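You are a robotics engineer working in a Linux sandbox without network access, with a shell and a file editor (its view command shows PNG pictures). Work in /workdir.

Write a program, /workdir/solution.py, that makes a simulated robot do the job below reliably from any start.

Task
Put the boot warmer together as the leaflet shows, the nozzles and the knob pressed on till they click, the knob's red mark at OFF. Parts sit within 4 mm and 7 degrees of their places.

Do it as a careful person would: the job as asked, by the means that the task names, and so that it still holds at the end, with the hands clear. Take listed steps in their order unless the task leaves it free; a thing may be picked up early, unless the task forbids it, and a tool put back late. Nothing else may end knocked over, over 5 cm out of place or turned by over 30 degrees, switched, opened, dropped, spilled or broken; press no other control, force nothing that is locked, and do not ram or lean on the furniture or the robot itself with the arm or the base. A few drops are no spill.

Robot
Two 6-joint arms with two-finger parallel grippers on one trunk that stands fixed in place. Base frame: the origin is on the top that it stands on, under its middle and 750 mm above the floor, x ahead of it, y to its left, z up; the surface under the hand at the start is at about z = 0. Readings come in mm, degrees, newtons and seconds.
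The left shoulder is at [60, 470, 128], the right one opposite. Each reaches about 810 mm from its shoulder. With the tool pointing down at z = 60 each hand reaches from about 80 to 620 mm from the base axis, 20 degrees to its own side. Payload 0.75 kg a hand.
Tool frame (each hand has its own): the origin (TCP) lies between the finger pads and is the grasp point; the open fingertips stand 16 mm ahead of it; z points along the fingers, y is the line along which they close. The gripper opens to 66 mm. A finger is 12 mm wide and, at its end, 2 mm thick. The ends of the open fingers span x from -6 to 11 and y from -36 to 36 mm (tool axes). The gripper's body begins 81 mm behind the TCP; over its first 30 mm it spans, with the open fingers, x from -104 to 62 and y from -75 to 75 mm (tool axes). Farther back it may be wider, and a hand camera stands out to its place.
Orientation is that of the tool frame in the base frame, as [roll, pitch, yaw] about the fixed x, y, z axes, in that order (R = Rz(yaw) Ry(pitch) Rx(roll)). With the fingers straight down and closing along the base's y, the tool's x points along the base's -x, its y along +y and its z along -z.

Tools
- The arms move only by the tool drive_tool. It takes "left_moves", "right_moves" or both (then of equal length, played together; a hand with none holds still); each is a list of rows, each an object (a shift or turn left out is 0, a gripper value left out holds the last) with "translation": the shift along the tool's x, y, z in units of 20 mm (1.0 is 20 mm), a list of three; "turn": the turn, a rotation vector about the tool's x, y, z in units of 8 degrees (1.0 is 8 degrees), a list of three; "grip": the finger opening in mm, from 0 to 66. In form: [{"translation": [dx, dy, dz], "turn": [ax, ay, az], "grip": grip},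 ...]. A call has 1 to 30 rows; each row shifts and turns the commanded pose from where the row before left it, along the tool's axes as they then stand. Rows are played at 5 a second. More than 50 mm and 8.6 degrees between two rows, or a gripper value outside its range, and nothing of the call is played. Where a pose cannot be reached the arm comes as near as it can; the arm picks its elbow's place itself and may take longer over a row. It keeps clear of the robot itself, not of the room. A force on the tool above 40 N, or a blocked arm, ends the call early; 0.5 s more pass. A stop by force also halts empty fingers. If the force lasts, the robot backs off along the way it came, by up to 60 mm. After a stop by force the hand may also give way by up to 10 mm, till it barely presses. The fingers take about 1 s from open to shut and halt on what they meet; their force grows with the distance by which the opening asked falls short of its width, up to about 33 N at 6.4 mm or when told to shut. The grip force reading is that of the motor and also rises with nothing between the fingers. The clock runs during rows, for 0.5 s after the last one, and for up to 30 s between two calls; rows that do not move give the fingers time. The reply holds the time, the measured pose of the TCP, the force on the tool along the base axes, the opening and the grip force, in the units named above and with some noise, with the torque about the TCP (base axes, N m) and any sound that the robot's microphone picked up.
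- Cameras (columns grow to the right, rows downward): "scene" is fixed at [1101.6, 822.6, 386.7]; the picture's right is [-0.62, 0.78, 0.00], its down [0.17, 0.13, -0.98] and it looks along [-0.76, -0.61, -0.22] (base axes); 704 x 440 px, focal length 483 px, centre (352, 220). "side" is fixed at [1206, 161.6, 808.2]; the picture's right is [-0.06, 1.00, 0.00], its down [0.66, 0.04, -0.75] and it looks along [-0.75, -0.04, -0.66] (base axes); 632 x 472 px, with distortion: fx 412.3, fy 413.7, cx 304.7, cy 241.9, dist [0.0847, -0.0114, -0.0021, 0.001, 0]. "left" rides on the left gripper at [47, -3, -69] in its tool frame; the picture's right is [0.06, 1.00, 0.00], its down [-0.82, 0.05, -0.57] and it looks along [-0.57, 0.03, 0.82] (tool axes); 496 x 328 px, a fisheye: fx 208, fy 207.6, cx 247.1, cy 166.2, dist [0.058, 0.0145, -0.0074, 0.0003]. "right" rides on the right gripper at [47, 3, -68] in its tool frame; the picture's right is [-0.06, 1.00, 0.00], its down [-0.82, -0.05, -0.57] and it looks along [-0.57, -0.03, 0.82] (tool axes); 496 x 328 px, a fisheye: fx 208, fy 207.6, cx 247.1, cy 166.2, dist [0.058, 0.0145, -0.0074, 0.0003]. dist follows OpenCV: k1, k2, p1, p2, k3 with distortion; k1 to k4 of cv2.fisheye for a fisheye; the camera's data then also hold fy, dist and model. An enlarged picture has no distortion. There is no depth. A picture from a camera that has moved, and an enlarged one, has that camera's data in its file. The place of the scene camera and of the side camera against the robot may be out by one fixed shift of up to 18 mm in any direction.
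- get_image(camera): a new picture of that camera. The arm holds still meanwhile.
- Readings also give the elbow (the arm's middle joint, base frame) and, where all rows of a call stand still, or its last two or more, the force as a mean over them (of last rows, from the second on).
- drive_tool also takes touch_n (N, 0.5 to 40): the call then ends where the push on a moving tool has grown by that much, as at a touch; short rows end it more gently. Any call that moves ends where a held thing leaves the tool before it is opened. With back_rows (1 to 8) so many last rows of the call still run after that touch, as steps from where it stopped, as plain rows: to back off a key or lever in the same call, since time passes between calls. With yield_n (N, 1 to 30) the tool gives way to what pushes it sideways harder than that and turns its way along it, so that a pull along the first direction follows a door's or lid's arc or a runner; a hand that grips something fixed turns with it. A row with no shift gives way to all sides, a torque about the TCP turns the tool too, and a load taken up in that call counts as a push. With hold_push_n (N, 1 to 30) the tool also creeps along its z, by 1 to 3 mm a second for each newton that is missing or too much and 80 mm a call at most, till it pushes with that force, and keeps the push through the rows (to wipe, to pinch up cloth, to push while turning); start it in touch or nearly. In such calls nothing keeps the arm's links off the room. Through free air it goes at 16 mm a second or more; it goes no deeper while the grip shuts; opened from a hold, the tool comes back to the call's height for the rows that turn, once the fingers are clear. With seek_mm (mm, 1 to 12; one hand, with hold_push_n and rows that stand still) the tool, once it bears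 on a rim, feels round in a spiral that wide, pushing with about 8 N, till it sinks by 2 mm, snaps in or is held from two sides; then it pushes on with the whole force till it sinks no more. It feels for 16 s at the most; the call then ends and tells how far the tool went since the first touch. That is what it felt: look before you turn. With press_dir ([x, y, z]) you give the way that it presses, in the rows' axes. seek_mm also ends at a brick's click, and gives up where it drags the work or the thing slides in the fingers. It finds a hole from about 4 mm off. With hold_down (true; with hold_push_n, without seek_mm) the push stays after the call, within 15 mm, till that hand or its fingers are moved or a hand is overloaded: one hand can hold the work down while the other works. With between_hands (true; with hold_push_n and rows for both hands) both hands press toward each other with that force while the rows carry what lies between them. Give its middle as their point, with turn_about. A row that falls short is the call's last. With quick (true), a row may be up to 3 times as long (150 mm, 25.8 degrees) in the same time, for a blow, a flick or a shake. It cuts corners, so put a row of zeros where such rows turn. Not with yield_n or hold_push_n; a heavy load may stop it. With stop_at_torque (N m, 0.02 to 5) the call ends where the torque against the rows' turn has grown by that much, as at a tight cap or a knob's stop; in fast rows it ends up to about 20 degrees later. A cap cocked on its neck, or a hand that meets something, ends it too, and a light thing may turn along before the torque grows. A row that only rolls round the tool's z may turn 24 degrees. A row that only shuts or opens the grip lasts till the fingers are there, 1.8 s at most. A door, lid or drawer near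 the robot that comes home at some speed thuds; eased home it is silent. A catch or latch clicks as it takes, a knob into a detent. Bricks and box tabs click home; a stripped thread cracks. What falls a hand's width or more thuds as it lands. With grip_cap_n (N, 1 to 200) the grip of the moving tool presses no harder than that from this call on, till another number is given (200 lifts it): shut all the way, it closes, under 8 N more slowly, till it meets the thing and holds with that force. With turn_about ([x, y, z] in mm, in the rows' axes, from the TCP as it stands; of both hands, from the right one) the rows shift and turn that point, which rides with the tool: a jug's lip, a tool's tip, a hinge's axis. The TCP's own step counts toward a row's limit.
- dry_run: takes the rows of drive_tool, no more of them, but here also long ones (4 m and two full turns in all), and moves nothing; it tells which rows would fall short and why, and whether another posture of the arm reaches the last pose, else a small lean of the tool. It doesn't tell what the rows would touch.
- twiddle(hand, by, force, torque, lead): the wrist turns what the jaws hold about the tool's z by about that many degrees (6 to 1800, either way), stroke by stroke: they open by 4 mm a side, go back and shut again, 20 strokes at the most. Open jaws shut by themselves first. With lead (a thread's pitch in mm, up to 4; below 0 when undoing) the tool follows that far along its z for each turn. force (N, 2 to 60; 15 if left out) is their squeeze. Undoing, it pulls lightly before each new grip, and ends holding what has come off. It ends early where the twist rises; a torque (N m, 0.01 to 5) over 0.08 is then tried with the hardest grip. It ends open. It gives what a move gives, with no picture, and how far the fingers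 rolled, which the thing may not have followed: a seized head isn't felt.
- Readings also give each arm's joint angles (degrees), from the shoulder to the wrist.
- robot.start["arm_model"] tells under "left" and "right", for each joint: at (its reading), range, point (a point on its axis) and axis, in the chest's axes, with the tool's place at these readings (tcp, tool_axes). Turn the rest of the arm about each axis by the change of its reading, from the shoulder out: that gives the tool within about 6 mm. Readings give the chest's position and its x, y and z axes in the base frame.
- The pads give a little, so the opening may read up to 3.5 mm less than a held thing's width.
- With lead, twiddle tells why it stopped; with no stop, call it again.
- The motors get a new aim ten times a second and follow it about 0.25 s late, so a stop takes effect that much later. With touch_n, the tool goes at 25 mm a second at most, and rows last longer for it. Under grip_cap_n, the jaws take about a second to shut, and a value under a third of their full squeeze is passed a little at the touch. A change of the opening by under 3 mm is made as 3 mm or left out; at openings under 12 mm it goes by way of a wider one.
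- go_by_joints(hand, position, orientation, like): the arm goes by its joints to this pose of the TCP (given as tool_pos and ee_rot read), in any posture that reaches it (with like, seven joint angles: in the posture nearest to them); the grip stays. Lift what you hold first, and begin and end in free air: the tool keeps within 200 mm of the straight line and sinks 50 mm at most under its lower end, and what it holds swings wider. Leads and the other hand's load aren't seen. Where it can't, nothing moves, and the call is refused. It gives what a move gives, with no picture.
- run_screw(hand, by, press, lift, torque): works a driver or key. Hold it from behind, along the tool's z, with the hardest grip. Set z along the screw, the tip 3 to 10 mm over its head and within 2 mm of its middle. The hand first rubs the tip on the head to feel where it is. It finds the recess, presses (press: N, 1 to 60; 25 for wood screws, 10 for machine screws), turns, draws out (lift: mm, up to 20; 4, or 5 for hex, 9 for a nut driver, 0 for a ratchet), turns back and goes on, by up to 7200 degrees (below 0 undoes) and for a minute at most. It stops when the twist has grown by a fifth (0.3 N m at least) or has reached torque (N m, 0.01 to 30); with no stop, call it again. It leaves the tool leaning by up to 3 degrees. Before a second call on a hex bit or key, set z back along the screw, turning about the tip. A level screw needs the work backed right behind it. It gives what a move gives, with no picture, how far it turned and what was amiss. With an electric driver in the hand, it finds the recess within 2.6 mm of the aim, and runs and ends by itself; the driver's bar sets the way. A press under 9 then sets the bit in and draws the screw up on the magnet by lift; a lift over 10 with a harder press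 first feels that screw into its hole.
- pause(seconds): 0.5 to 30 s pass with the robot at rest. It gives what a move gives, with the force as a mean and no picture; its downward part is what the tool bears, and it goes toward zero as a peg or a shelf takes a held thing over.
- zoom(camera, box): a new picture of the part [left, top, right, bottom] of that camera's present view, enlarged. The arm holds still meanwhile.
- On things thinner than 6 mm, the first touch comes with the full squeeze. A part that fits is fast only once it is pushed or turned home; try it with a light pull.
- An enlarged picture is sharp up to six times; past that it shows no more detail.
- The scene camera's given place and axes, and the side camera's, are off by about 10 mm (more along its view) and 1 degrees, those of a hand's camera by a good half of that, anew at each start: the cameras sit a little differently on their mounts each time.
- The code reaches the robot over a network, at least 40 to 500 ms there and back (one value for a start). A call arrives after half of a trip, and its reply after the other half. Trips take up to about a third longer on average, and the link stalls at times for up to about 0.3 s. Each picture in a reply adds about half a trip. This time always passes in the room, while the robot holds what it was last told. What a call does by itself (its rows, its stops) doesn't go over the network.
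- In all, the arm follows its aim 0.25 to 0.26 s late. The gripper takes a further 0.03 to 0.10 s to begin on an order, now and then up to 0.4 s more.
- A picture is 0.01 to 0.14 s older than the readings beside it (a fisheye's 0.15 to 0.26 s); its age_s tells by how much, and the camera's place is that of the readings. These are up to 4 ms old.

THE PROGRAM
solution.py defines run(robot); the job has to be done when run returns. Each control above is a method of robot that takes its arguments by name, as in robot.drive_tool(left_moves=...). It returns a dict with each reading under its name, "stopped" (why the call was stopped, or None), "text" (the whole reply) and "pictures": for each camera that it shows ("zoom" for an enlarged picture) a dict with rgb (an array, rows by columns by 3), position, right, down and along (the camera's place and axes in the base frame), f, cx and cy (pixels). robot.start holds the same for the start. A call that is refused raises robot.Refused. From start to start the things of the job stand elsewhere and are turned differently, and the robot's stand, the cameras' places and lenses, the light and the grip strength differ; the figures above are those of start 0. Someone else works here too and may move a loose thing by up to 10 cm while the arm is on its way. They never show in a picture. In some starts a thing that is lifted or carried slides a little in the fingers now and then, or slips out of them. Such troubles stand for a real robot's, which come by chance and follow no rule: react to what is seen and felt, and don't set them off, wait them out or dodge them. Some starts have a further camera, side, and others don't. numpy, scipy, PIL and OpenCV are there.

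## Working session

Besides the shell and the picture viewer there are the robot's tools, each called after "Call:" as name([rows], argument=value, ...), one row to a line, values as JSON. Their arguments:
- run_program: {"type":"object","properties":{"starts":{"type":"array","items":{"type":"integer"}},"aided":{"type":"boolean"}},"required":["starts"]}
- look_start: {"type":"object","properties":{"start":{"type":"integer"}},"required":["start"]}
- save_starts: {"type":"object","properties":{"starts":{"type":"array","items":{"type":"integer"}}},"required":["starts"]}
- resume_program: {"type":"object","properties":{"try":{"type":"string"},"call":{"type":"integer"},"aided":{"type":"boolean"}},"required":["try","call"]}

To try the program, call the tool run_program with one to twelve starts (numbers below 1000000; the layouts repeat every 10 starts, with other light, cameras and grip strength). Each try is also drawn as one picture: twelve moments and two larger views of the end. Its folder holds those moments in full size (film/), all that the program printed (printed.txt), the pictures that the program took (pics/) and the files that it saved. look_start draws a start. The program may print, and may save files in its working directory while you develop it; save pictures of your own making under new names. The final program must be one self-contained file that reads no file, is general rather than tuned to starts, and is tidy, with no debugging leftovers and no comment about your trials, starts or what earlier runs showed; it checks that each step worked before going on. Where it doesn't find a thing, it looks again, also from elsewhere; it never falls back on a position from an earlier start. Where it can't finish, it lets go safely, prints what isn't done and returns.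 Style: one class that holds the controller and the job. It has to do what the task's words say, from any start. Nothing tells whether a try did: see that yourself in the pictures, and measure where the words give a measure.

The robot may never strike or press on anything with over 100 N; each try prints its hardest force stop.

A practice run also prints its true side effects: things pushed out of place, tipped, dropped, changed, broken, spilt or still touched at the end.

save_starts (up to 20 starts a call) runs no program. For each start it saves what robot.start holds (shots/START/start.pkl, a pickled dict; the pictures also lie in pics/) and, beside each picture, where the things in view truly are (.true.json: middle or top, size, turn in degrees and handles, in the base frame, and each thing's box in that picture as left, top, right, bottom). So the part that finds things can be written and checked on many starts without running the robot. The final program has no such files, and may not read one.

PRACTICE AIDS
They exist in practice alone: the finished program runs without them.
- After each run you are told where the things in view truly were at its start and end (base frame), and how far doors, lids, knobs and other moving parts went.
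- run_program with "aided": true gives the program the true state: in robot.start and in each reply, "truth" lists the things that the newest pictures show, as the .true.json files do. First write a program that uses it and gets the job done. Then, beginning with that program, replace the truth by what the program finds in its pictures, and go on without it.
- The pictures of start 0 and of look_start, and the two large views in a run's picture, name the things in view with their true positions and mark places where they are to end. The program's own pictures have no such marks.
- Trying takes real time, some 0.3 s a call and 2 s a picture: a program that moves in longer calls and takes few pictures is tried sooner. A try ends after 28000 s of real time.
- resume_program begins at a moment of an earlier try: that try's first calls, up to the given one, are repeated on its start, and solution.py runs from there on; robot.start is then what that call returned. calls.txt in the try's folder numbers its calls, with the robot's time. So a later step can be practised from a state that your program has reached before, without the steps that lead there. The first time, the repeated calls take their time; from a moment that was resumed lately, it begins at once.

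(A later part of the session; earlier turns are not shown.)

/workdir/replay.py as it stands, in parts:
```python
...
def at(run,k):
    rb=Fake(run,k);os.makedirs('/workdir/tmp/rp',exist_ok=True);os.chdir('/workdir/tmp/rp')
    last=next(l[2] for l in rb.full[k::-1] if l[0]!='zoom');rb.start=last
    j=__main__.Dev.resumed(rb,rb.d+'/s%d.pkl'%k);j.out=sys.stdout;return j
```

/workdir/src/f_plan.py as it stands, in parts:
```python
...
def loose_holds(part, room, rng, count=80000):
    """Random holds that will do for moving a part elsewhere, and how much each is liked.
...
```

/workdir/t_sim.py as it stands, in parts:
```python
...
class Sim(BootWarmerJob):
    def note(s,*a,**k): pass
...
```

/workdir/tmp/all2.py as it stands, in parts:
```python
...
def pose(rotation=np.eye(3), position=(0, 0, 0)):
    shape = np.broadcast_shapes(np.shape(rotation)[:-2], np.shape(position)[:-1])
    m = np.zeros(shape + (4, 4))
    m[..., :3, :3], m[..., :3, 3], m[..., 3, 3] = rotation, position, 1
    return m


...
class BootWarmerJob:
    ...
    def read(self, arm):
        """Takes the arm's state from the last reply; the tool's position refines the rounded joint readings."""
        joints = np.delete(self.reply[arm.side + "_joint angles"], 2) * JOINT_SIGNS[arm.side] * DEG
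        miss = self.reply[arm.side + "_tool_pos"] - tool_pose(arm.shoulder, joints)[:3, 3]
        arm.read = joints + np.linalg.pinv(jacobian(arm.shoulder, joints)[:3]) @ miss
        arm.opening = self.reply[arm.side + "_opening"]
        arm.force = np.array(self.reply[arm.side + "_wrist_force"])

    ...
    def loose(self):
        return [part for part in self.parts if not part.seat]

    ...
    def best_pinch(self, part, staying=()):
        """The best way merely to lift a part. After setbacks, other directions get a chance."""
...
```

```bash
cd /workdir && cat src/f_plan.py src/o_plan.py
```

```text
# ---------------------------------------------------------------- choosing how to hold a part

AZIMUTHS = pose(about(2, np.arange(36) * 10 * DEG))
STANDOFF, LIFT = 55.0, 40.0


def spread_for(model):
    """The opening with which the hand comes up to a part."""
    return min(OPEN, model.width + 20)


def seat_pose(seat):
    return seat.host.pose @ seat.local


def hold_of(height, back, tilt, roll):
    """The tool's pose in a part's frame, with the fingers aimed at a height on its axis."""
    axes = pointing(0.0, tilt * DEG, roll * DEG)
    return pose(axes, height * UP - back * axes[:, 2])


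def aim_of(hold):
    """The point on a part's axis at which a hold's fingers are aimed."""
    return (hold[2, 3] - hold[2, 2] * (hold[:2, 3] @ hold[:2, 2]) / max(hold[:2, 2] @ hold[:2, 2], 1e-9)) * UP


def clears_body(holds, points):
    """Whether, with each hold, these points of a part stay well away from the gripper's body."""
    return clearance(HAND_SOLIDS, carry(inverse(holds), points), 13.0).min(-1) > 12


def firm_holds(model):
    """The holds from one azimuth with which a part can be put on, each with how much it is liked.

    With the fingers near level, the hand's camera looks up into the room and sees the seat poorly."""
    choices = [(hold_of(height, back, tilt, roll),
                -abs(tilt - model.tilt) / 25 - max(0, tilt - 75) / 10 - 0.5 * rank - 0.4 * deep - roll / 70)
               for rank, height in enumerate(model.grips) for deep, back in enumerate(model.backs)
               for tilt in (range(5, 70, 10) if model is KNOB else range(25, 100, 10)) for roll in (0, 180)]
    return [(hold, liking) for hold, liking in choices if clears_body(hold, model.skin)]


def pressing_holds(model):
    """The poses in which the tips of the shut fingers bear on the middle of a part's top."""
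    holds = []
    for tilt in range(5, 60, 10):
        for roll, corner in ((0, FINGER[0, 2]), (180, FINGER[0, 0])):
            axes = pointing(0.0, tilt * DEG, roll * DEG)
            holds.append((pose(axes, model.length * UP - axes @ corner), -tilt / 20 - roll / 180))
    return holds


def loose_holds(part, room, rng, count=80000):
    """Random holds that will do for moving a part elsewhere, and how much each is liked.

    Closing fingers turn a lying part into line with them, which it needs room for. A part on its head is taken
    from aside, so that it can be laid down."""
    model, upright = part.model, standing(part)
    heading, roll = rng.uniform(-np.pi, np.pi, (2, count))
    tilt, back = rng.uniform(0, 80 * DEG, count), rng.uniform(model.backs[0], 15, count)
    axes = part.pose[:3, :3].T @ pointing(heading, tilt, np.round(roll / np.pi) * np.pi if upright else roll)
    height, skew = rng.choice(model.pinches, count), np.arcsin(abs(axes[:, 2, 1])) / DEG
    liking = -(skew / 25) ** 2 * (1 + 6 * np.exp(-max(room, 0) / 10)) - ((back - model.backs[0]) / 8) ** 2 - \
        abs(height - model.length / 2) / 60 - 20 * (axes[:, 2, 2] - 0.7).clip(0) * (part.pose[2, 2] < -0.5)
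    holds = pose(axes, np.outer(height, UP) - back[:, None] * axes[..., 2])
    fit = (skew < 42) & (clears_body(holds, model.skin[::7]) if upright else abs(axes[:, 2, 2]) < 0.97)
    return holds[fit], liking[fit]


def stages_of(tools):
    """The poses that the hand passes through at a grasp: in it, on the way out, and lifted."""
    return np.stack([tools, tools @ shift(-STANDOFF / 2 * UP), tools @ shift(-STANDOFF * UP),
                     shift(LIFT * UP) @ tools], -3)


def reach_ease(shoulder, tools, opening):
    """How easily the joints take the hand into and out of each tool pose: near 0 at best, -inf where they can't."""
    q = posture(shoulder, stages_of(tools))
    free = leeway(q).min(-1)
    low = carry(tools, np.vstack(both_fingers(FINGER[0], opening) + tuple(HAND_BLOCKS)))[..., 2].min(-1)
    fit = (free > 2) & (np.ptp(q, axis=-2).max(-1) < 50 * DEG) & (low > 0.5)
    return np.where(fit, -3 * np.exp(-free.clip(0) / 8) - abs(q[..., 0, 3::2]).sum(-1) / 5, -np.inf)


def hurdle(solids, weight, price=np.inf, owner=None):
    """Solids to keep clear of, how much nearness to them counts, and what it costs to clear them away."""
    return Record(solids=solids, weight=weight, price=price, owner=owner)


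def hurdle_of(t):
    """A loose thing as a hurdle. At a touch it would fall over or roll away."""
    return hurdle(solids_of([t]), 7, t.price, t)


def hindrances(shoulder, tools, opening, hurdles):
    """For each hurdle, what it costs the grasps at these tool poses; inf where it is in the way."""
    q, skin = posture(shoulder, stages_of(tools)), hand_skin(opening)
    rooms = [(h, arm_room(shoulder, q, skin, h.solids, 30.0, False).min(-1)) for h in hurdles]
    return [np.where(room > 1.5, h.weight * (np.exp(-room / 7) - np.exp(-30 / 7)), np.inf) for h, room in rooms]


def ease(shoulder, tools, opening, scene):
    """The ease of grasps with regard to a scene's floor, which may be all but touched, and its hurdles."""
    out = reach_ease(shoulder, tools, opening)
    fit = np.isfinite(out)
    if fit.any():
        points = carry(tools[fit], hand_skin(opening))
        floor = np.minimum(clearance(scene.floor, points, 15.0), points[..., 2]).min(-1)
        costs = hindrances(shoulder, tools[fit], opening, scene.hurdles)
        out[fit] -= np.where(floor > 0.5, 1.5 * np.exp(-floor / 2.5), np.inf) + \
            sum(np.minimum(cost, h.price) for cost, h in zip(costs, scene.hurdles))
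    return out


def best_hold(shoulder, opening, least, choices, stations, keyed):
    """The best of some holds, from any azimuth, that serves at all stations: poses of the part, each with its scene.

    Returns its merit, if over the least, and the hold at each station. A keyed part allows only one azimuth."""
    def merge(tables):
        return tables[0] + sum(t if keyed else t.max(-1, keepdims=True) for t in tables[1:])

    holds, liking = map(np.array, zip(*choices))
    holds, best = AZIMUTHS @ holds[:, None], (-np.inf, [])
    hopes = merge([reach_ease(shoulder, at @ holds, opening) for at, _ in stations]).max(1) + liking
    for k in np.argsort(-hopes)[:150]:
        if hopes[k] <= max(best[0], least) + 0.6:
            break
        tables = []
        for at, scene in stations:
            if not tables or np.isfinite(tables[-1]).any():
                tables.append(ease(shoulder, at @ holds[k], opening, scene))
        total = merge(tables) + liking[k]
        if total.max() > max(best[0], least):
            best = total.max(), [holds[k, (total if keyed else table).argmax()] for table in tables]
    return best


def best_loose_hold(shoulder, opening, least, choices, stations):
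    """The same for a great many holds, each from its own azimuth, at a single station."""
    (holds, liking), ((at, scene),), best = choices, stations, (-np.inf, [])
    hopes = liking + np.concatenate([reach_ease(shoulder, at @ some, opening) for some in np.array_split(holds, 8)])
    for some in np.array_split(np.argsort(-hopes)[:3600], 60):
        if hopes[some[0]] <= max(best[0], least) + 0.4:
            break
        merits = ease(shoulder, at @ holds[some], opening, scene) + liking[some]
        if merits.max() > max(best[0], least):
            best = merits.max(), [holds[some[merits.argmax()]]]
    return best


def blockers_of(way):
    """The loose things that a way of taking a part counts on being cleared away."""
    return [h.owner for (at, scene), hold in zip(way.stations, way.holds) for h, cost in
            zip(scene.hurdles, hindrances(way.arm.shoulder, at @ hold, way.opening, scene.hurdles)) if cost > h.price]


def nuisance(t, ways):
    """How much a thing, where it is, hinders these ways of taking other parts."""
    return sum(hindrances(way.arm.shoulder, at @ hold, way.opening, [hurdle_of(t)])[0]
               for way in ways for (at, _), hold in zip(way.stations, way.holds))


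def resting_turns(model, grasp):
    """The attitudes in which a held part may be set down: upright, or lying with the hand on top."""
    fingers = inverse(grasp)[:3, 2]
    lying = about(1, (90 - model.lean) * DEG) @ about(2, -np.arctan2(fingers[1], fingers[0]))
    yaws = AZIMUTHS[::2, :3, :3]
    return np.vstack([yaws, yaws @ lying])


def slides(start, goal):
    """Level paths from one pose to another, which differ in whether x, y or the turn comes first."""
    change = gap(start, goal)
    shares = np.linspace(0, 1, 13)[:, None] ** corners(*[(1, 0.5, 2)] * 3)[:, None, [0, 1, 2, 2, 2, 2]]
    return (twist((shares * change).reshape(-1, 6), start[:3, 3]) @ start).reshape(-1, 13, 4, 4)

    # ------------------------------------------------------------ planning

    def loose(self):
        return [part for part in self.parts if not part.seat]

    def undone(self):
        """The kinds of part that have yet to be put on, in the leaflet's order."""
        return without(KIT, [part.model for part in self.parts if part.seat])

    def unclicked(self):
        return [part for part in self.parts if part.seat and part.model.clicks and not part.snapped]

    def free_seats(self, model):
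        """The places that still wait for such a part: each with its pose, its host, and how deep the part goes on.

        For planning ahead, a tube that has yet to be put in counts as a host too."""
        if model is KNOB:
            seats = [Record(host=self.base, local=pose(about(2, np.pi / 2), SHAFT + (KNOB_SEAT,)),
                            depth=SHAFT_TOP - KNOB_SEAT)]
        elif not model.clicks:
            seats = [Record(host=self.base, local=shift(socket + (SOCKET_FLOOR,)), depth=SOCKET_TOP - SOCKET_FLOOR)
                     for socket in (INNER_SOCKETS if model is SHORT_TUBE else OUTER_SOCKETS)]
        else:
            tube = SHORT_TUBE if model is MITTEN_NOZZLE else LONG_TUBE
            hosts = [part for part in self.parts if part.model is tube and part.seat] + \
                [thing(tube, seat_pose(seat)) for seat in self.free_seats(tube)]
            seats = [Record(host=host, local=shift((tube.length - SPIGOT) * UP), depth=SPIGOT) for host in hosts]
        return [seat for seat in seats if not any(
            part.seat and part.seat.host is seat.host and np.allclose(part.seat.local, seat.local)
            for part in self.parts)]

    def precarious(self):
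        """The parts that lie on the board so that a shake could roll them off it."""
        def drops(part):
            ends = middle_of(part) + np.outer((-50, 0, 50), np.cross(part.pose[:3, 2], UP))
            floors = self.floor(ends[:, :2])
            return floors.min() < floors[1]

        return [part for part in self.loose() if not standing(part) and abs(part.model.lean) < 5 and drops(part)]

    def scene(self, part, seat=None, staying=None):
        """What the hand has to mind at a part's resting place, or at its seat.

        Loose things can be cleared away, except those that are staying; by default all are."""
        ground = self.base if seat else self.board
        loose = [hurdle_of(t) for t in self.loose() + [self.leaflet] if t is not part]
        for h in loose:
            h.price = np.inf if staying is None or among(h.owner, staying) else h.price
        floor, *raised = solids_of([ground])
        fixed = raised + self.solids_but(part, ground, *[h.owner for h in loose]) + KEEP_OUT
        return Record(floor=[floor], hurdles=[hurdle(fixed, 4)] + loose)

    def best_arm(self, part, seat, stations, finder, openings, least=-np.inf):
        """The best way, with either arm, to take hold of a part. A narrower opening is liked less."""
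        best = Record(merit=-np.inf, part=part, seat=seat, stations=stations)
        for opening in openings:
            cost = (openings[0] - opening) / 12
            for arm in sorted(self.arms, key=lambda arm: np.linalg.norm(arm.shoulder - middle_of(part))):
                merit, holds = finder(arm.shoulder, opening, max(least, best.merit) + cost, stations=stations)
                if holds:
                    best.merit, best.holds, best.arm, best.opening = merit - cost, holds, arm, opening
        return best

    def best_way(self, part, seat, least=-12):
        """The best way to take a part straight to a seat. After setbacks, other ways get a chance."""
        choices = [(hold, liking + self.rng.normal() * 0.2 * self.setbacks) for hold, liking in firm_holds(part.model)]
        stations = [(part.pose, self.scene(part, None, [])), (seat_pose(seat), self.scene(part, seat, []))]
        finder = partial(best_hold, choices=choices, keyed=part.model is KNOB and standing(part))
        return self.best_arm(part, seat, stations, finder, [spread_for(part.model)], least)

    def best_pinch(self, part, staying=()):
        """The best way merely to lift a part. After setbacks, other directions get a chance."""
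        scene = self.scene(part, None, staying)
        scene.hurdles += [] if standing(part) else [hurdle(solids_of([part]), 2.5)]
        room = clearance(solids_of(t for t in self.loose() if t is not part), carry(part.pose, part.model.skin)).min()
        holds, liking = loose_holds(part, room, self.rng)
        liking += holds[:, :3, 2] @ self.rng.normal(size=3) * 0.5 * self.setbacks
        return self.best_arm(part, None, [(part.pose, scene)], partial(best_loose_hold, choices=(holds, liking)),
                             np.linspace(min(OPEN, part.model.width + 22), part.model.width + 8, 3))

    def best_shift(self, part):
        """The best way to take a part that is to be set down again, if possible so that it can be stood up."""
        way = self.best_way(part, self.free_seats(part.model)[0], -8)
        way.seat = None
        return way if np.isfinite(way.merit) else self.best_pinch(part)

    def plan(self, model):
        """Chooses the next part of a kind and its seat so that its twin can follow, or a part to set down first."""
        loose, seats = [part for part in self.loose() if part.model is model], self.free_seats(model)
        if model is KNOB and not standing(loose[0]):
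            return self.best_shift(loose[0])
        ways = [self.best_way(part, seat) for part in loose for seat in seats]
        for way in ways:
            way.outlook, was = 1.1 * way.merit, way.part.pose
            if len(loose) > 1 and len(seats) > 1 and way.merit > max(other.merit for other in ways) - 3:
                way.part.pose, way.part.seat = seat_pose(way.seat), way.seat
                way.outlook += 9 + max(-9, self.best_way(loose[way.part is loose[0]], seats[way.seat is seats[0]],
                                                         -9).merit)
                way.part.pose, way.part.seat = was, None
        best = max(ways, key=lambda way: way.outlook)
        for part in loose if best.merit < -5 else ():
            pinch = self.best_pinch(part)
            pinch.merit -= part.price + 1
            best = max(best, pinch, key=lambda way: way.merit)
        return best

    def plan_rescue(self, model):
        """A way to take a part that might roll away while parts of another kind are put on, or None."""
        ways = (self.best_shift(part) for part in self.precarious() if part.model is not model and self.setbacks < 3)
        return next((way for way in ways if way.merit > -12), None)

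    def raised(self, part):
        """All that a part must keep away from when it is set down."""
        return self.solids_but(part, self.board) + solids_of([self.board])[1:] + KEEP_OUT + [FAR_SIDE]

    def free_spots(self, part):
        """Places (x, y) with room round them, either well on the board or well off it."""
        spots = carry(self.base.pose, corners(np.arange(-440, 361, 30), np.arange(-70, 241, 28), (0,)))[:, :2]
        around = (spots[:, None] + rings([(36, 0)], 8)[:, :2]).reshape(-1, 2)
        level = np.ptp(self.floor(around).reshape(-1, 8), axis=1) == 0
        room = clearance(self.raised(part), np.c_[spots, self.floor(spots) + 12])
        return spots[level & (room > 38)]

    def find_rest(self, arm, ways):
        """Where to set the held part down so that it is out of these ways and easy to take up again."""
        part, model = arm.held, arm.held.model
        spots, turns = self.free_spots(part), resting_turns(model, arm.grasp)
        middles = np.c_[spots, self.floor(spots)][:, None] + np.outer(lowest(model, turns[:, 2, 2]), UP)
        rests = (pose(turns, middles) @ shift(-model.length / 2 * UP)).reshape(-1, 4, 4)
        middles, opening, scene = middles.reshape(-1, 3), spread_for(model), self.scene(part)
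        hopes = reach_ease(arm.shoulder, rests @ inverse(arm.grasp), opening) - \
            (1.5 if abs(model.lean) > 5 else 3) * (1 - rests[:, 2, 2]) - \
            np.linalg.norm(middles - middle_of(part), axis=1) / 400 + \
            0.3 * self.setbacks * np.repeat(self.rng.normal(size=len(spots)), len(turns))
        for other in self.loose():
            if other is not part:
                hopes -= 4 * np.exp(-np.linalg.norm((middles - middle_of(other))[:, :2], axis=1) / 70)
        some = np.argsort(-hopes)[:500]
        some = some[np.isfinite(hopes[some])]
        points = carry(rests[some], model.skin)
        room = clearance(self.raised(part), points).min(-1)
        hopes = hopes[some] - reach_ease(arm.shoulder, rests[some] @ inverse(arm.grasp), opening) - \
            np.where(room > 14, 3 * np.exp(-room / 20), np.inf) + \
            np.concatenate([ease(arm.shoulder, rests[chunk] @ inverse(arm.grasp), opening, scene)
                            for chunk in np.array_split(some, 10)])
        best, was, seats = (-np.inf, None), part.pose, self.free_seats(model)
        for k in distinct(np.c_[middles[some], 100 * rests[some, :3, 0]], hopes, 70, 24):
            part.pose = rests[some[k]]
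            hope = hopes[k] - nuisance(part, ways)
            if hope - 2 > best[0]:
                again = [self.best_way(part, seat, best[0] - hope) for seat in seats]
                best = max(best, (hope + max(-15, *[way.merit for way in again]), part.pose), key=lambda b: b[0])
        part.pose = was
        if best[1] is None:
            raise Trouble("there is no place to set the %s down" % model.name)
        return best[1]

    def find_slide(self, goals, ways):
        """The best path for the leaflet to one of the goals, with the arm and the hold for it, or None.

        At its goal the leaflet should hinder these ways least."""
        leaflet, best = self.leaflet, Record(merit=-25, arm=None)
        solids = self.solids_but(leaflet) + ROBOT_STAND
        for goal in goals:
            paths = slides(leaflet.pose, goal)
            paths = shift(np.outer([0] + [25] * 11 + [0], UP)) @ paths
            room = clearance(solids, carry(paths[:, 1:], LEAFLET.skin), 30.0).min(-1)
            costs = np.exp(-room / 6).sum(-1)
            path, cost = paths[costs.argmin()], costs.min() + min(20, nuisance(thing(LEAFLET, goal), ways))
            for arm in self.arms:
                for hold in LEAFLET.holds:
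                    merit = reach_ease(arm.shoulder, path @ hold, OPEN).min() - cost
                    if merit > best.merit:
                        best = Record(merit=merit, arm=arm, hold=hold, path=path)
        return best if best.arm else None
```

```bash
cd /workdir && grep -n "TROUBLE\|plan\|rest\|in hand\|INJ\|inject" runs/028_start58/dev.txt | cut -c1-190 | tail -40; ls runs/028_start58/*.pkl | tr '\n' ' '; cat src/n_survey.py
```

```text
2:68 180 plan knob m-3.0 at [383. 250.  10.] left seat tilt25 z11 b13 sk0 op52 q[ -43.   30.   92.   16.   79. -147.]
28:110 284 plan short tube m-1.8 at [547. 204.  62.] left seat tilt25 z58 b0 sk0 op52 q[-36.  34.  74.  24.  59. -66.]
47:148 348 plan short tube m-5.2 at [276. 159.  17.]L left PINCH tilt88 flip z42 b4 sk2 op54 q[-55.  18. 108.   0.  55. -12.]
55:158 368 TROUBLE dropped on purpose
61:171 402 plan short tube m-6.0 at [273. 156.  17.]L left seat tilt75 flip z58 b6 sk0 op52 q[-57.   8. 123.   2.  36.  -7.]
83:214 481 plan mitten nozzle m-4.7 at [ 359. -134.   28.]L right PINCH tilt98 z30 b3 sk1 op63 q[ 48.  27.  91.   1.  66. -32.]
91:226 546 rest (array([194.55,  59.05,  18.43]), array([ 0.75,  0.63, -0.18]))
93:229 553 TROUBLE dropped on purpose
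99:243 589 plan mitten nozzle m-5.0 at [306. -98.  28.]L right PINCH tilt100 z46 b6 sk2 op63 q[ 57.  27.  91.   0.  63. -19.]
107:254 644 rest (array([173.47,  37.7 ,  18.43]), array([ 0.92,  0.34, -0.18]))
110:265 667 rested score 0.71 n318
111:265 667 plan mitten nozzle m-1.9 at [175.  32.  20.]L left seat tilt55 z18 b3 sk0 op61 q[-59.  29. 102. -56.  61. -46.]
137:315 771 plan mitten nozzle m-6.0 at [603. 149.  47.] left seat tilt25 z42 b7 sk0 op61 q[-34.  45.  56.  12.  57. -29.]
162:361 884 plan long tube m-1.5 at [596. 254.  92.] left seat tilt45 z75 b6 sk0 op52 q[-34.  31.  83.  51.  48. -83.]
181:402 960 plan long tube m-1.6 at [ 224. -252.   83.] right seat tilt45 z75 b6 sk0 op52 q[  22.    0.  133.   46.   71. -133.]
200:437 1030 plan boot nozzle m-0.8 at [ 162. -176.   24.]L right seat tilt45 z42 b0 sk0 op66 q[ 42.  10. 136.  60.  55.  40.]
234:507 1145 plan boot nozzle m-1.0 at [656. 203.  43.] left seat tilt45 z42 b0 sk0 op66 q[-18.  44.  68. -41.  35.  60.]
243:525 1186 TROUBLE dropped on purpose
251:550 1257 plan boot nozzle m-inf at [566. 156.  44.]L
252:550 1257 TROUBLE no hand can take the boot nozzle
258:561 1311 plan boot nozzle m-inf at [566. 156.  44.]L
259:561 1311 TROUBLE no hand can take the boot nozzle
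265:571 1361 plan boot nozzle m-inf at [566. 156.  44.]L
266:571 1361 TROUBLE no hand can take the boot nozzle
272:582 1416 plan boot nozzle m-41.1 at [566. 156.  43.]L left PINCH tilt153 flip z43 b7 sk8 op66 q[-17.  50.  62. -55.  69. 119.]
274:592 1464 TROUBLE stopped in row 7 (left hand): the arm was blocked (upper arm on something outside); the commanded pose is now the measured one
280:606 1494 plan boot nozzle m-inf at [565. 157.  44.]L
281:606 1494 TROUBLE no hand can take the boot nozzle
287:617 1551 plan boot nozzle m-54.4 at [565. 157.  44.]L left PINCH tilt143 flip z43 b13 sk8 op62 q[-14.  48.  73. -72.  65. 120.]
295:635 1610 rest (array([427.57, 334.88,  25.  ]), array([-0.17, -0.98,  0.  ]))
298:647 1637 rested score 0.77 n395
299:647 1637 plan boot nozzle m-1.6 at [433. 334.  27.]L left seat tilt55 z52 b0 sk0 op66 q[-37.  30.  94.  30.  78.  52.]
runs/028_start58/k171.pkl runs/028_start58/k243.pkl runs/028_start58/k550.pkl runs/028_start58/k561.pkl runs/028_start58/k571.pkl runs/028_start58/k582.pkl runs/028_start58/k606.pkl runs/028_start58/k617.pkl runs/028_start58/k707.pkl runs/028_start58/log.pkl runs/028_start58/s110.pkl runs/028_start58/s148.pkl runs/028_start58/s171.pkl runs/028_start58/s214.pkl runs/028_start58/s243.pkl runs/028_start58/s265.pkl runs/028_start58/s315.pkl runs/028_start58/s361.pkl runs/028_start58/s402.pkl runs/028_start58/s437.pkl runs/028_start58/s507.pkl runs/028_start58/s550.pkl runs/028_start58/s561.pkl runs/028_start58/s571.pkl runs/028_start58/s582.pkl runs/028_start58/s606.pkl runs/028_start58/s617.pkl runs/028_start58/s647.pkl runs/028_start58/s68.pkl 
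    # ------------------------------------------------------------ finding things

    def floor(self, places):
        """The height of what things rest on at these places (x, y)."""
        return sum(height * (clearance(solids_of([t])[:1], np.c_[places, np.full(len(places), z)], 1.0) < 0)
                   for t, z, height in ((self.board, 4, BOARD_TOP), (self.base, BOARD_TOP + BASE_TOP - 1, BASE_TOP)))

    def fixed_views(self, camera, points=((-230, 20, 50), (200, 20, 50))):
        """A fixed camera's views round points in the base's frame; by default, of the two halves of the workplace."""
        views = [self.look(camera, point, 240) for point in carry(self.base.pose, points)]
        return [view for view in views if view]

    def align_fixed(self, camera, views, spread, blurs, needed):
        """Corrects a fixed camera's pose by all that is known, and tells whether that fitted."""
        things = [t for t in self.furniture() + self.parts if t is not self.leaflet]
        fit = views and self.register(views, things, self.base.pose, spread, blurs, needed)
        if fit:
            self.fixed[camera] = inverse(fit.motion) @ self.fixed[camera]
        return bool(fit)

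    def find_leaflet(self, wide, views):
        behind = carry(self.base.pose, [(0, 300, 100)])[0]
        for _ in range(4):
            found = [(0, None)]
            for at in sweep(wide, LEAFLET, 0, behind, 8):
                fit = full_fit(wide + views, [thing(LEAFLET, at)], at, level_spread(12), solids_of([self.base]))
                found.append((fit.score * min(1, fit.count / 200), fit.motion @ at))
            score, at = max(found, key=lambda f: f[0])
            if score > 0.56:
                self.leaflet = thing(LEAFLET, at)
                return
            view = self.look_from_elsewhere(self.arms[1], behind, 450, wide)
            wide = wide + [view] if view else wide
        raise Trouble("the leaflet was not found")

    def missing(self):
        return without(KIT, [part.model for part in self.parts])

    def weigh(self, views, part, reach, record=None):
        """Fits a resting part to the views, in place of its earlier record, and notes how well they bear it out."""
        views, others = independent(views, middle_of(part)), self.solids_but(record, self.board)
        fit = refit(views, part, resting_spread(part, reach), others)
        part.pose, part.witnesses = fit.pose, fit.witnesses
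        part.support = (fit.score - 0.4 + 0.02 * fit.pose[2, 2]) * fit.count
        part.merit = fit.score + likeness(views, part.model, middle_of(part)[None], part.pose[None, :3, 2], 2.5,
                                          others)[0]
        return part

    def finds(self, views, model, states, allowed):
        """The likeliest finds of a part near these states, each that way round which more edges speak for."""
        found = [self.weigh(views, thing(model, at), 4) for at in
                 likely_poses(views, model, states, allowed, self.solids_but(self.board) + ROBOT_STAND)]
        return [max(part, self.weigh(views, end_for_end(part), 4), key=lambda p: p.support) for part in found]

    def finds_at_rest(self, views, places):
        """Finds of missing parts that stand or lie at these places in the base's frame."""
        places, axes = carry(self.base.pose, places), np.vstack([UP, rings([(1, 0)], 20)])
        places[:, 2] = self.floor(places[:, :2]) + 15
        places = places[(clearance(self.solids_but(self.board), places) > 8) & (clearance(KEEP_OUT, places) > 25)]
        return [part for model in kinds(self.missing())
                for part in self.finds(views, model, pairs(places, axes), partial(at_rest, model, self.floor))]

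    def finds_askew(self, views):
        """Finds of missing parts that lean on something or stick in it. Being so free, they count for less."""
        points, found = carry(self.base.pose, NEAR_SPACE), []
        points = points[clearance(KEEP_OUT, points) > 45]
        room = np.minimum(clearance(self.solids_but(), points, 100.0), points[:, 2])
        for model in kinds(self.missing()):
            middles = points[(room > 5) & (room < model.length / 2 + 12)]
            hope = coloured(views, model.tint, middles, self.solids_but(self.board)) - \
                np.linalg.norm((middles - self.focus)[:, :2], axis=1) / 2000
            found += self.finds(views, model, pairs(middles[np.argsort(-hope)[:2000]], directions(120)), askew)
        for part in found:
            part.merit -= 0.17
        return found

    def plausible(self, found, needed):
        """Those of the finds, best first, that could be a missing part."""
        for part in sorted(found, key=lambda part: -part.merit):
            if part.merit > needed and among(part.model, self.missing()) and not floats(part, self.solids_but()) and \
                    not clashes(part, self.solids_but(self.board) + ROBOT_STAND):
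                yield part

    def adopt(self, views, found, needed):
        """Takes the best finds that show from two sides for the missing parts. One may have fallen into its place."""
        for part in self.plausible([part for part in found if part.witnesses > 1], needed):
            if part.model is KNOB:
                part.pose = marked(views, part, self.solids_but())
            for seat in self.free_seats(part.model) if part.model is not KNOB else ():
                x, y, z = part.pose[:3, 3] - seat_pose(seat)[:3, 3]
                if among(seat.host, self.parts + [self.base]) and standing(part) and \
                        np.hypot(x, y) < 6 and z < (17 if part.model.clicks else 5):
                    part.seat = seat
            self.parts.append(part)
        for view in views:
            view.maps.clear()

    def survey(self):
        """Finds the base, the leaflet and the parts, and how the cameras truly sit."""
        views, wide, halves = self.get_bearings(), [], {}
        for camera in list(self.fixed):
            own = [self.look(camera, carry(self.base.pose, [(0, 100, 50)])[0], 480)] + self.fixed_views(camera)
            if own[0] and self.align_fixed(camera, own, spread_of(22, (1, 1, 2.5)), (16, 8, 4, 2.5), 0.4):
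                wide.append(own[0])
                halves[camera] = own[1:]
        self.find_leaflet(wide, views)
        views += sum(halves.values(), [])
        self.adopt(views, self.finds_at_rest(views, NEAR_PLACES), LIKELY)
        self.fixed = {camera: self.fixed[camera] for camera, own in halves.items()
                      if self.align_fixed(camera, own, spread_of(3, 0.5), (5, 2.5), 0.5)}
        self.surveyed, self.leaflet_home = True, self.leaflet.pose

    def track(self, t, views, riders=()):
        """Follows a large thing, and what rides on it, in case it has been moved."""
        others = self.solids_but(t, *riders)
        fits = [full_fit(views, [t], t.pose, level_spread(3), others)]
        if fits[0].score < 0.5:
            fits.append(full_fit(views, [t], t.pose, level_spread(45), others, (24, 12, 6, 3)))
        fit = max(fits, key=lambda fit: fit.score)
        step = distance(t.pose, fit.motion @ t.pose)
        self.note("track %s %.1f" % (t.model.name, step), fit=fit)
        if fit.score > 0.45 and step > 3:
            for rider in (t, *riders):
                rider.pose = fit.motion @ rider.pose

    def look_round(self, points, earlier):
        """Hand cameras' views of some points, each from a new side."""
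        views = []
        for point in points:
            arm = min(self.arms, key=lambda arm: np.linalg.norm(point - arm.shoulder))
            view = self.look_from_elsewhere(arm, point, 340, earlier + views)
            views += [view] if view else []
        return views

    def confirm(self, views, known):
        """Keeps those of the known parts that the views bear out."""
        self.parts = known
        trials = [self.weigh(views, thing(part.model, part.pose), 3, part) for part in known]
        self.note("stock", text=[(t.model.name[:5], round(float(t.merit), 2)) for t in trials])
        self.parts = [part for part, trial in zip(known, trials) if trial.merit > (0.58 if part.seat else LIKELY)]
        self.parts = [part for part in self.parts if not part.seat or among(part.seat.host, self.parts + [self.base])]
        for part, trial in zip(known, trials):
            part.pose = part.pose if part.seat or trial.merit <= LIKELY else trial.pose

    def take_stock(self):
        """Looks the table over again, farther and farther, till every part has been found and seen from near by."""
        known, self.surveyed, visited, outer = self.parts, False, [self.focus], []
        views = [view for camera in self.fixed for view in self.fixed_views(camera)]
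        rounds = [[self.focus] * 2] + [carry(self.base.pose, points) for points in SEARCH_ROUNDS]
        for attempt in range(9):
            fresh = self.look_round(rounds.pop(0), views)
            if not attempt:
                self.track(self.base, views or fresh, [part for part in known if part.seat])
                self.track(self.board, views or fresh)
                self.track(self.leaflet, views + fresh)
            for view in fresh:
                self.register([view], [self.base, self.board], view.pose, spread_of(3, 0.7))
            views += fresh
            self.confirm(views, known)
            found = self.finds_at_rest(views, NEAR_PLACES)
            self.adopt(views, found, PLAIN)
            if self.missing():
                outer = outer or [view for camera in self.fixed for view in self.fixed_views(camera, SEARCH_ROUNDS[1])]
                found += self.finds_at_rest(views + outer, ALL_PLACES) + self.finds_askew(views[:6] + views[6:][-5:])
                self.adopt(views + outer, found, LIKELY)
            news = [middle_of(part) for part in self.parts + list(self.plausible(found, LIKELY)) if
                    not among(part, known) and np.linalg.norm(middle_of(part) - visited, axis=1).min() > 80][:1]
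            self.note("found", text=[(p.model.name[:5], middle_of(p).round(), round(float(p.pose[2, 2]), 2), round(float(p.merit), 2)) for p in self.parts if not among(p, known)] + ["lead", np.round(news)])
            if news:
                rounds.insert(0, news * 2)
                visited += news
            elif not (rounds and self.missing()):
                break
        self.surveyed = True
```

```bash
cd /workdir && python3 - <<'E'
import re
p='src/f_plan.py';s=open(p).read()
old='''    for some in np.array_split(np.argsort(-hopes)[:3600], 60):
        if hopes[some[0]] <= max(best[0], least) + 0.4:
'''
new='''    ranks = np.arange(4800) + np.linspace(0, 1, 4800) ** 3 * max(0, np.isfinite(hopes).sum() - 4801)
    for some in np.array_split(np.argsort(-hopes)[ranks.astype(int) % len(hopes)], 80):
        if hopes[some[0]] <= max(best[0], least) + 0.4:
'''
assert old in s;s=s.replace(old,new)
s=s.replace('''    """The same for a great many holds, each from its own azimuth, at a single station."""''','''    """The same for a great many holds, each from its own azimuth, at a single station.

    Of the less promising ones, only a sample is examined."""''')
open(p,'w').write(s)
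E
cat > t_inv.py <<'E'
from replay import *
from __main__ import *
import time
for k in (550,561,571):
    j=at('028_start58',k);part=j.loose()[0];t=time.time()
    h,l=loose_holds(part,100,j.rng);print(len(h),part.price,part.pose[:3,2])
    w=j.best_pinch(part);j.note('plan',way=w);print(time.time()-t)
E
python3 t_inv.py; cat src/b_models.py | sed -n 1,118p
```

```text
58590 3.0 [-0.06 -0.41 -0.91]
550 1257 plan boot nozzle m-8.5 at [566. 156.  44.]L left PINCH tilt148 flip z43 b9 sk16 op66 q[-16.  46.  73. -65.  60. 129.]
38.560755252838135
58453 13.0 [-0.06 -0.41 -0.91]
561 1311 plan boot nozzle m-11.6 at [566. 156.  44.]L left PINCH tilt158 flip z43 b6 sk8 op62 q[-18.  47.  64. -51.  64. 111.]
39.82471299171448
58494 23.0 [-0.06 -0.41 -0.91]
571 1361 plan boot nozzle m-8.7 at [566. 156.  44.]L left PINCH tilt153 flip z43 b7 sk9 op62 q[-17.  50.  62. -55.  69. 119.]
39.77406644821167


# ---------------------------------------------------------------- the things of the job

def thing(model, at=np.eye(4)):
    """A model at a pose. Its price is what a plan is charged for moving it merely to make way."""
    return Record(model=model, pose=at, seat=None, snapped=False, presses=0, price=3.0)


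def among(one, things):
    return any(one is t for t in things)


def without(wanted, found):
    """The wanted models that are left when each found one has struck out one of its kind."""
    return [model for k, model in enumerate(wanted)
            if sum(m is model for m in wanted[:k + 1]) > sum(m is model for m in found)]


def kinds(models):
    return [model for k, model in enumerate(models) if not among(model, models[:k])]


def standing(part):
    return part.pose[2, 2] > 0.5


def width_at(model, height):
    return 2 * np.interp(height, model.outer[:, 1], model.outer[:, 0])


def solids_of(things):
    return [placed(solid, t.pose) for t in things for solid in t.model.solids]


def turned(name, profile, pieces, **more):
    """A round part, upright on its lower rim. The pieces are the convex stretches of its profile."""
    profile = np.array(profile, float)
    length, radius = profile[:, 1].max(), profile[:, 0].max()
    outer = profile[pieces[0][0]:pieces[-1][1] + 1]
    heights = np.linspace(0, length, int(length / 11) + 2)
    skin = rings(np.vstack([outer, np.c_[np.interp(heights, outer[:, 1], outer[:, 0]), heights]]), 10)
    return shape([(np.eye(4), profile)], solids=[hull(rings(profile[a:b + 1])) for a, b in pieces],
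                 name=name, length=length, radius=radius, outer=outer, skin=skin, **more)


def tube(name, length, grips):
    collar = length - 26
    return turned(name, [(13, 2), (13, 0), (16, 0), (16, collar), (18.6, collar), (18.6, collar + 6),
                         (16, collar + 6), (16, length), (13, length), (13, length - 2)],
                  [(2, 3), (4, 5), (6, 7)], width=32, tint="pale", lean=1.0, clicks=False,
                  grips=grips, pinches=(22, 42, length - 46, length - 4), backs=(0, 6), tilt=45)


KNOB = turned("knob", [(0, 0), (15.7, 0), (15.7, 18.5), (14.6, 20), (0, 20)], [(1, 3)],
              width=31.5, tint="pale", lean=0.0, clicks=True,
              grips=(11,), pinches=(12,), backs=(11, 13), tilt=25)
SHORT_TUBE = tube("short tube", 105, (58,))
LONG_TUBE = tube("long tube", 165, (75, 58, 110))
MITTEN_NOZZLE = turned("mitten nozzle", [(17.5, 2), (17.5, 0), (20.4, 0), (20.4, 28), (13, 68), (8, 74), (0, 74)],
                       [(2, 5)], width=40.8, tint="orange", lean=-10.5, clicks=True,
                       grips=(18, 31, 42), pinches=(16, 30, 46), backs=(3, 7), tilt=45)
BOOT_NOZZLE = turned("boot nozzle", [(17.5, 2), (17.5, 0), (20.4, 0), (20.4, 20), (25, 32), (25, 50), (20, 62),
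                                     (8, 67), (0, 67)],
                     [(2, 3), (3, 7)], width=50, tint="dark", lean=0.0, clicks=True,
                     grips=(42, 52), pinches=(43, 52), backs=(0, 6), tilt=45)
KIT = (KNOB, SHORT_TUBE, SHORT_TUBE, MITTEN_NOZZLE, MITTEN_NOZZLE, LONG_TUBE, LONG_TUBE, BOOT_NOZZLE, BOOT_NOZZLE)

BOARD_TOP, PEG_TOP = 9.0, 20.0
BASE_TOP, SOCKET_TOP, SOCKET_FLOOR, SHAFT_TOP, KNOB_SEAT = 48.0, 73.0, 48.5, 61.5, 48.5
INNER_SOCKETS, OUTER_SOCKETS = ((-32, 28), (32, 28)), ((-96, 28), (96, 28))
SHAFT = (0, -38)
SPIGOT, MARK_TOP = 20.0, 20.3


def base_model():
    """The warmer's base: origin under its middle, x along its length, y from the dial to the sockets."""
    round_off = 10
    inner = corners((-120, 120), (-60, 60), (13, BASE_TOP - round_off))
    lathes = [(pose(swing(UP, unit(a - b)), b), [(round_off, 0), (round_off, np.linalg.norm(a - b))])
              for i, a in enumerate(inner) for b in inner[:i] if (a != b).sum() == 1]
    ball = unit(np.array([c for c in corners(*[(-1, 0, 1)] * 3) if c.any()])) * round_off
    solids = [hull((inner[:, None] + ball).reshape(-1, 3))]
    for x, y in INNER_SOCKETS + OUTER_SOCKETS:
        lathes.append((shift((x, y, 0)), [(22.7, BASE_TOP), (22.7, SOCKET_TOP), (18, SOCKET_TOP),
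                                          (17.5, SOCKET_TOP - 3)]))
        solids.append(hull(rings([(22.7, BASE_TOP), (22.7, SOCKET_TOP - 1)], at=(x, y, 0))))
    lathes.append((shift(SHAFT + (0,)), [(3, BASE_TOP), (3, SHAFT_TOP), (0, SHAFT_TOP)]))
    lathes.append((shift((-85, -42, 0)), [(3.7, BASE_TOP), (3.7, BASE_TOP + 1.3), (0, BASE_TOP + 1.3)]))
    return shape(lathes, solids=solids, name="base", tint="green", spots=corners((-80, 0, 80), (-50, -15), (BASE_TOP,)))


def loop(points):
    return [(points[i - 1], points[i]) for i in range(len(points))]


def board_model():
    """The parts board, with its origin in the middle of its top."""
    top = np.array([(-300, -110, 0), (300, -110, 0), (300, 110, 0), (-300, 110, 0)], float)
    foot = top - BOARD_TOP * UP
    pegs = [hull(rings([(11.5, 0), (11.5, PEG_TOP)], 8, (x, 3, 0))) for x in (-250, -180, 180, 250)]
    return shape(lines=loop(top) + loop(foot), solids=[hull(np.vstack([top, foot]))] + pegs, name="board")


def leaflet_model():
    """The leaflet on its leaning stand, facing its own -y. It can be carried by the middle of its top edge."""
    face = np.array([(-211, -96, 4.5), (211, -96, 4.5), (211, 55, 267), (-211, 55, 267)])
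    foot = corners((-210, 210), (-96, 97), (0, 4))
    ridge = [corner + about(0, a) @ (0, 2, 0) - 2 * UP for corner in face[2:] for a in np.arange(0, 181, 30) * DEG]
    skin = np.vstack([np.linspace(a, b, 22) for a, b in loop(face) + loop(foot[[0, 2, 6, 4]])])
    handle = pose(about(0, 150 * DEG), (0, 45.5, 246))
    return shape(lines=loop(face), solids=[hull(np.vstack([face[:2], ridge, foot]))], name="leaflet", tint="pale",
                 spots=face.mean(0) + 0.85 * (face - face.mean(0)), skin=skin,
                 holds=np.array([handle, handle @ pose(about(2, np.pi))]))


BASE, BOARD, LEAFLET = base_model(), board_model(), leaflet_model()
BOARD_FROM_BASE, BOARD_CORE = shift((0, 30, 0)), np.array([270, 80, np.inf])
```

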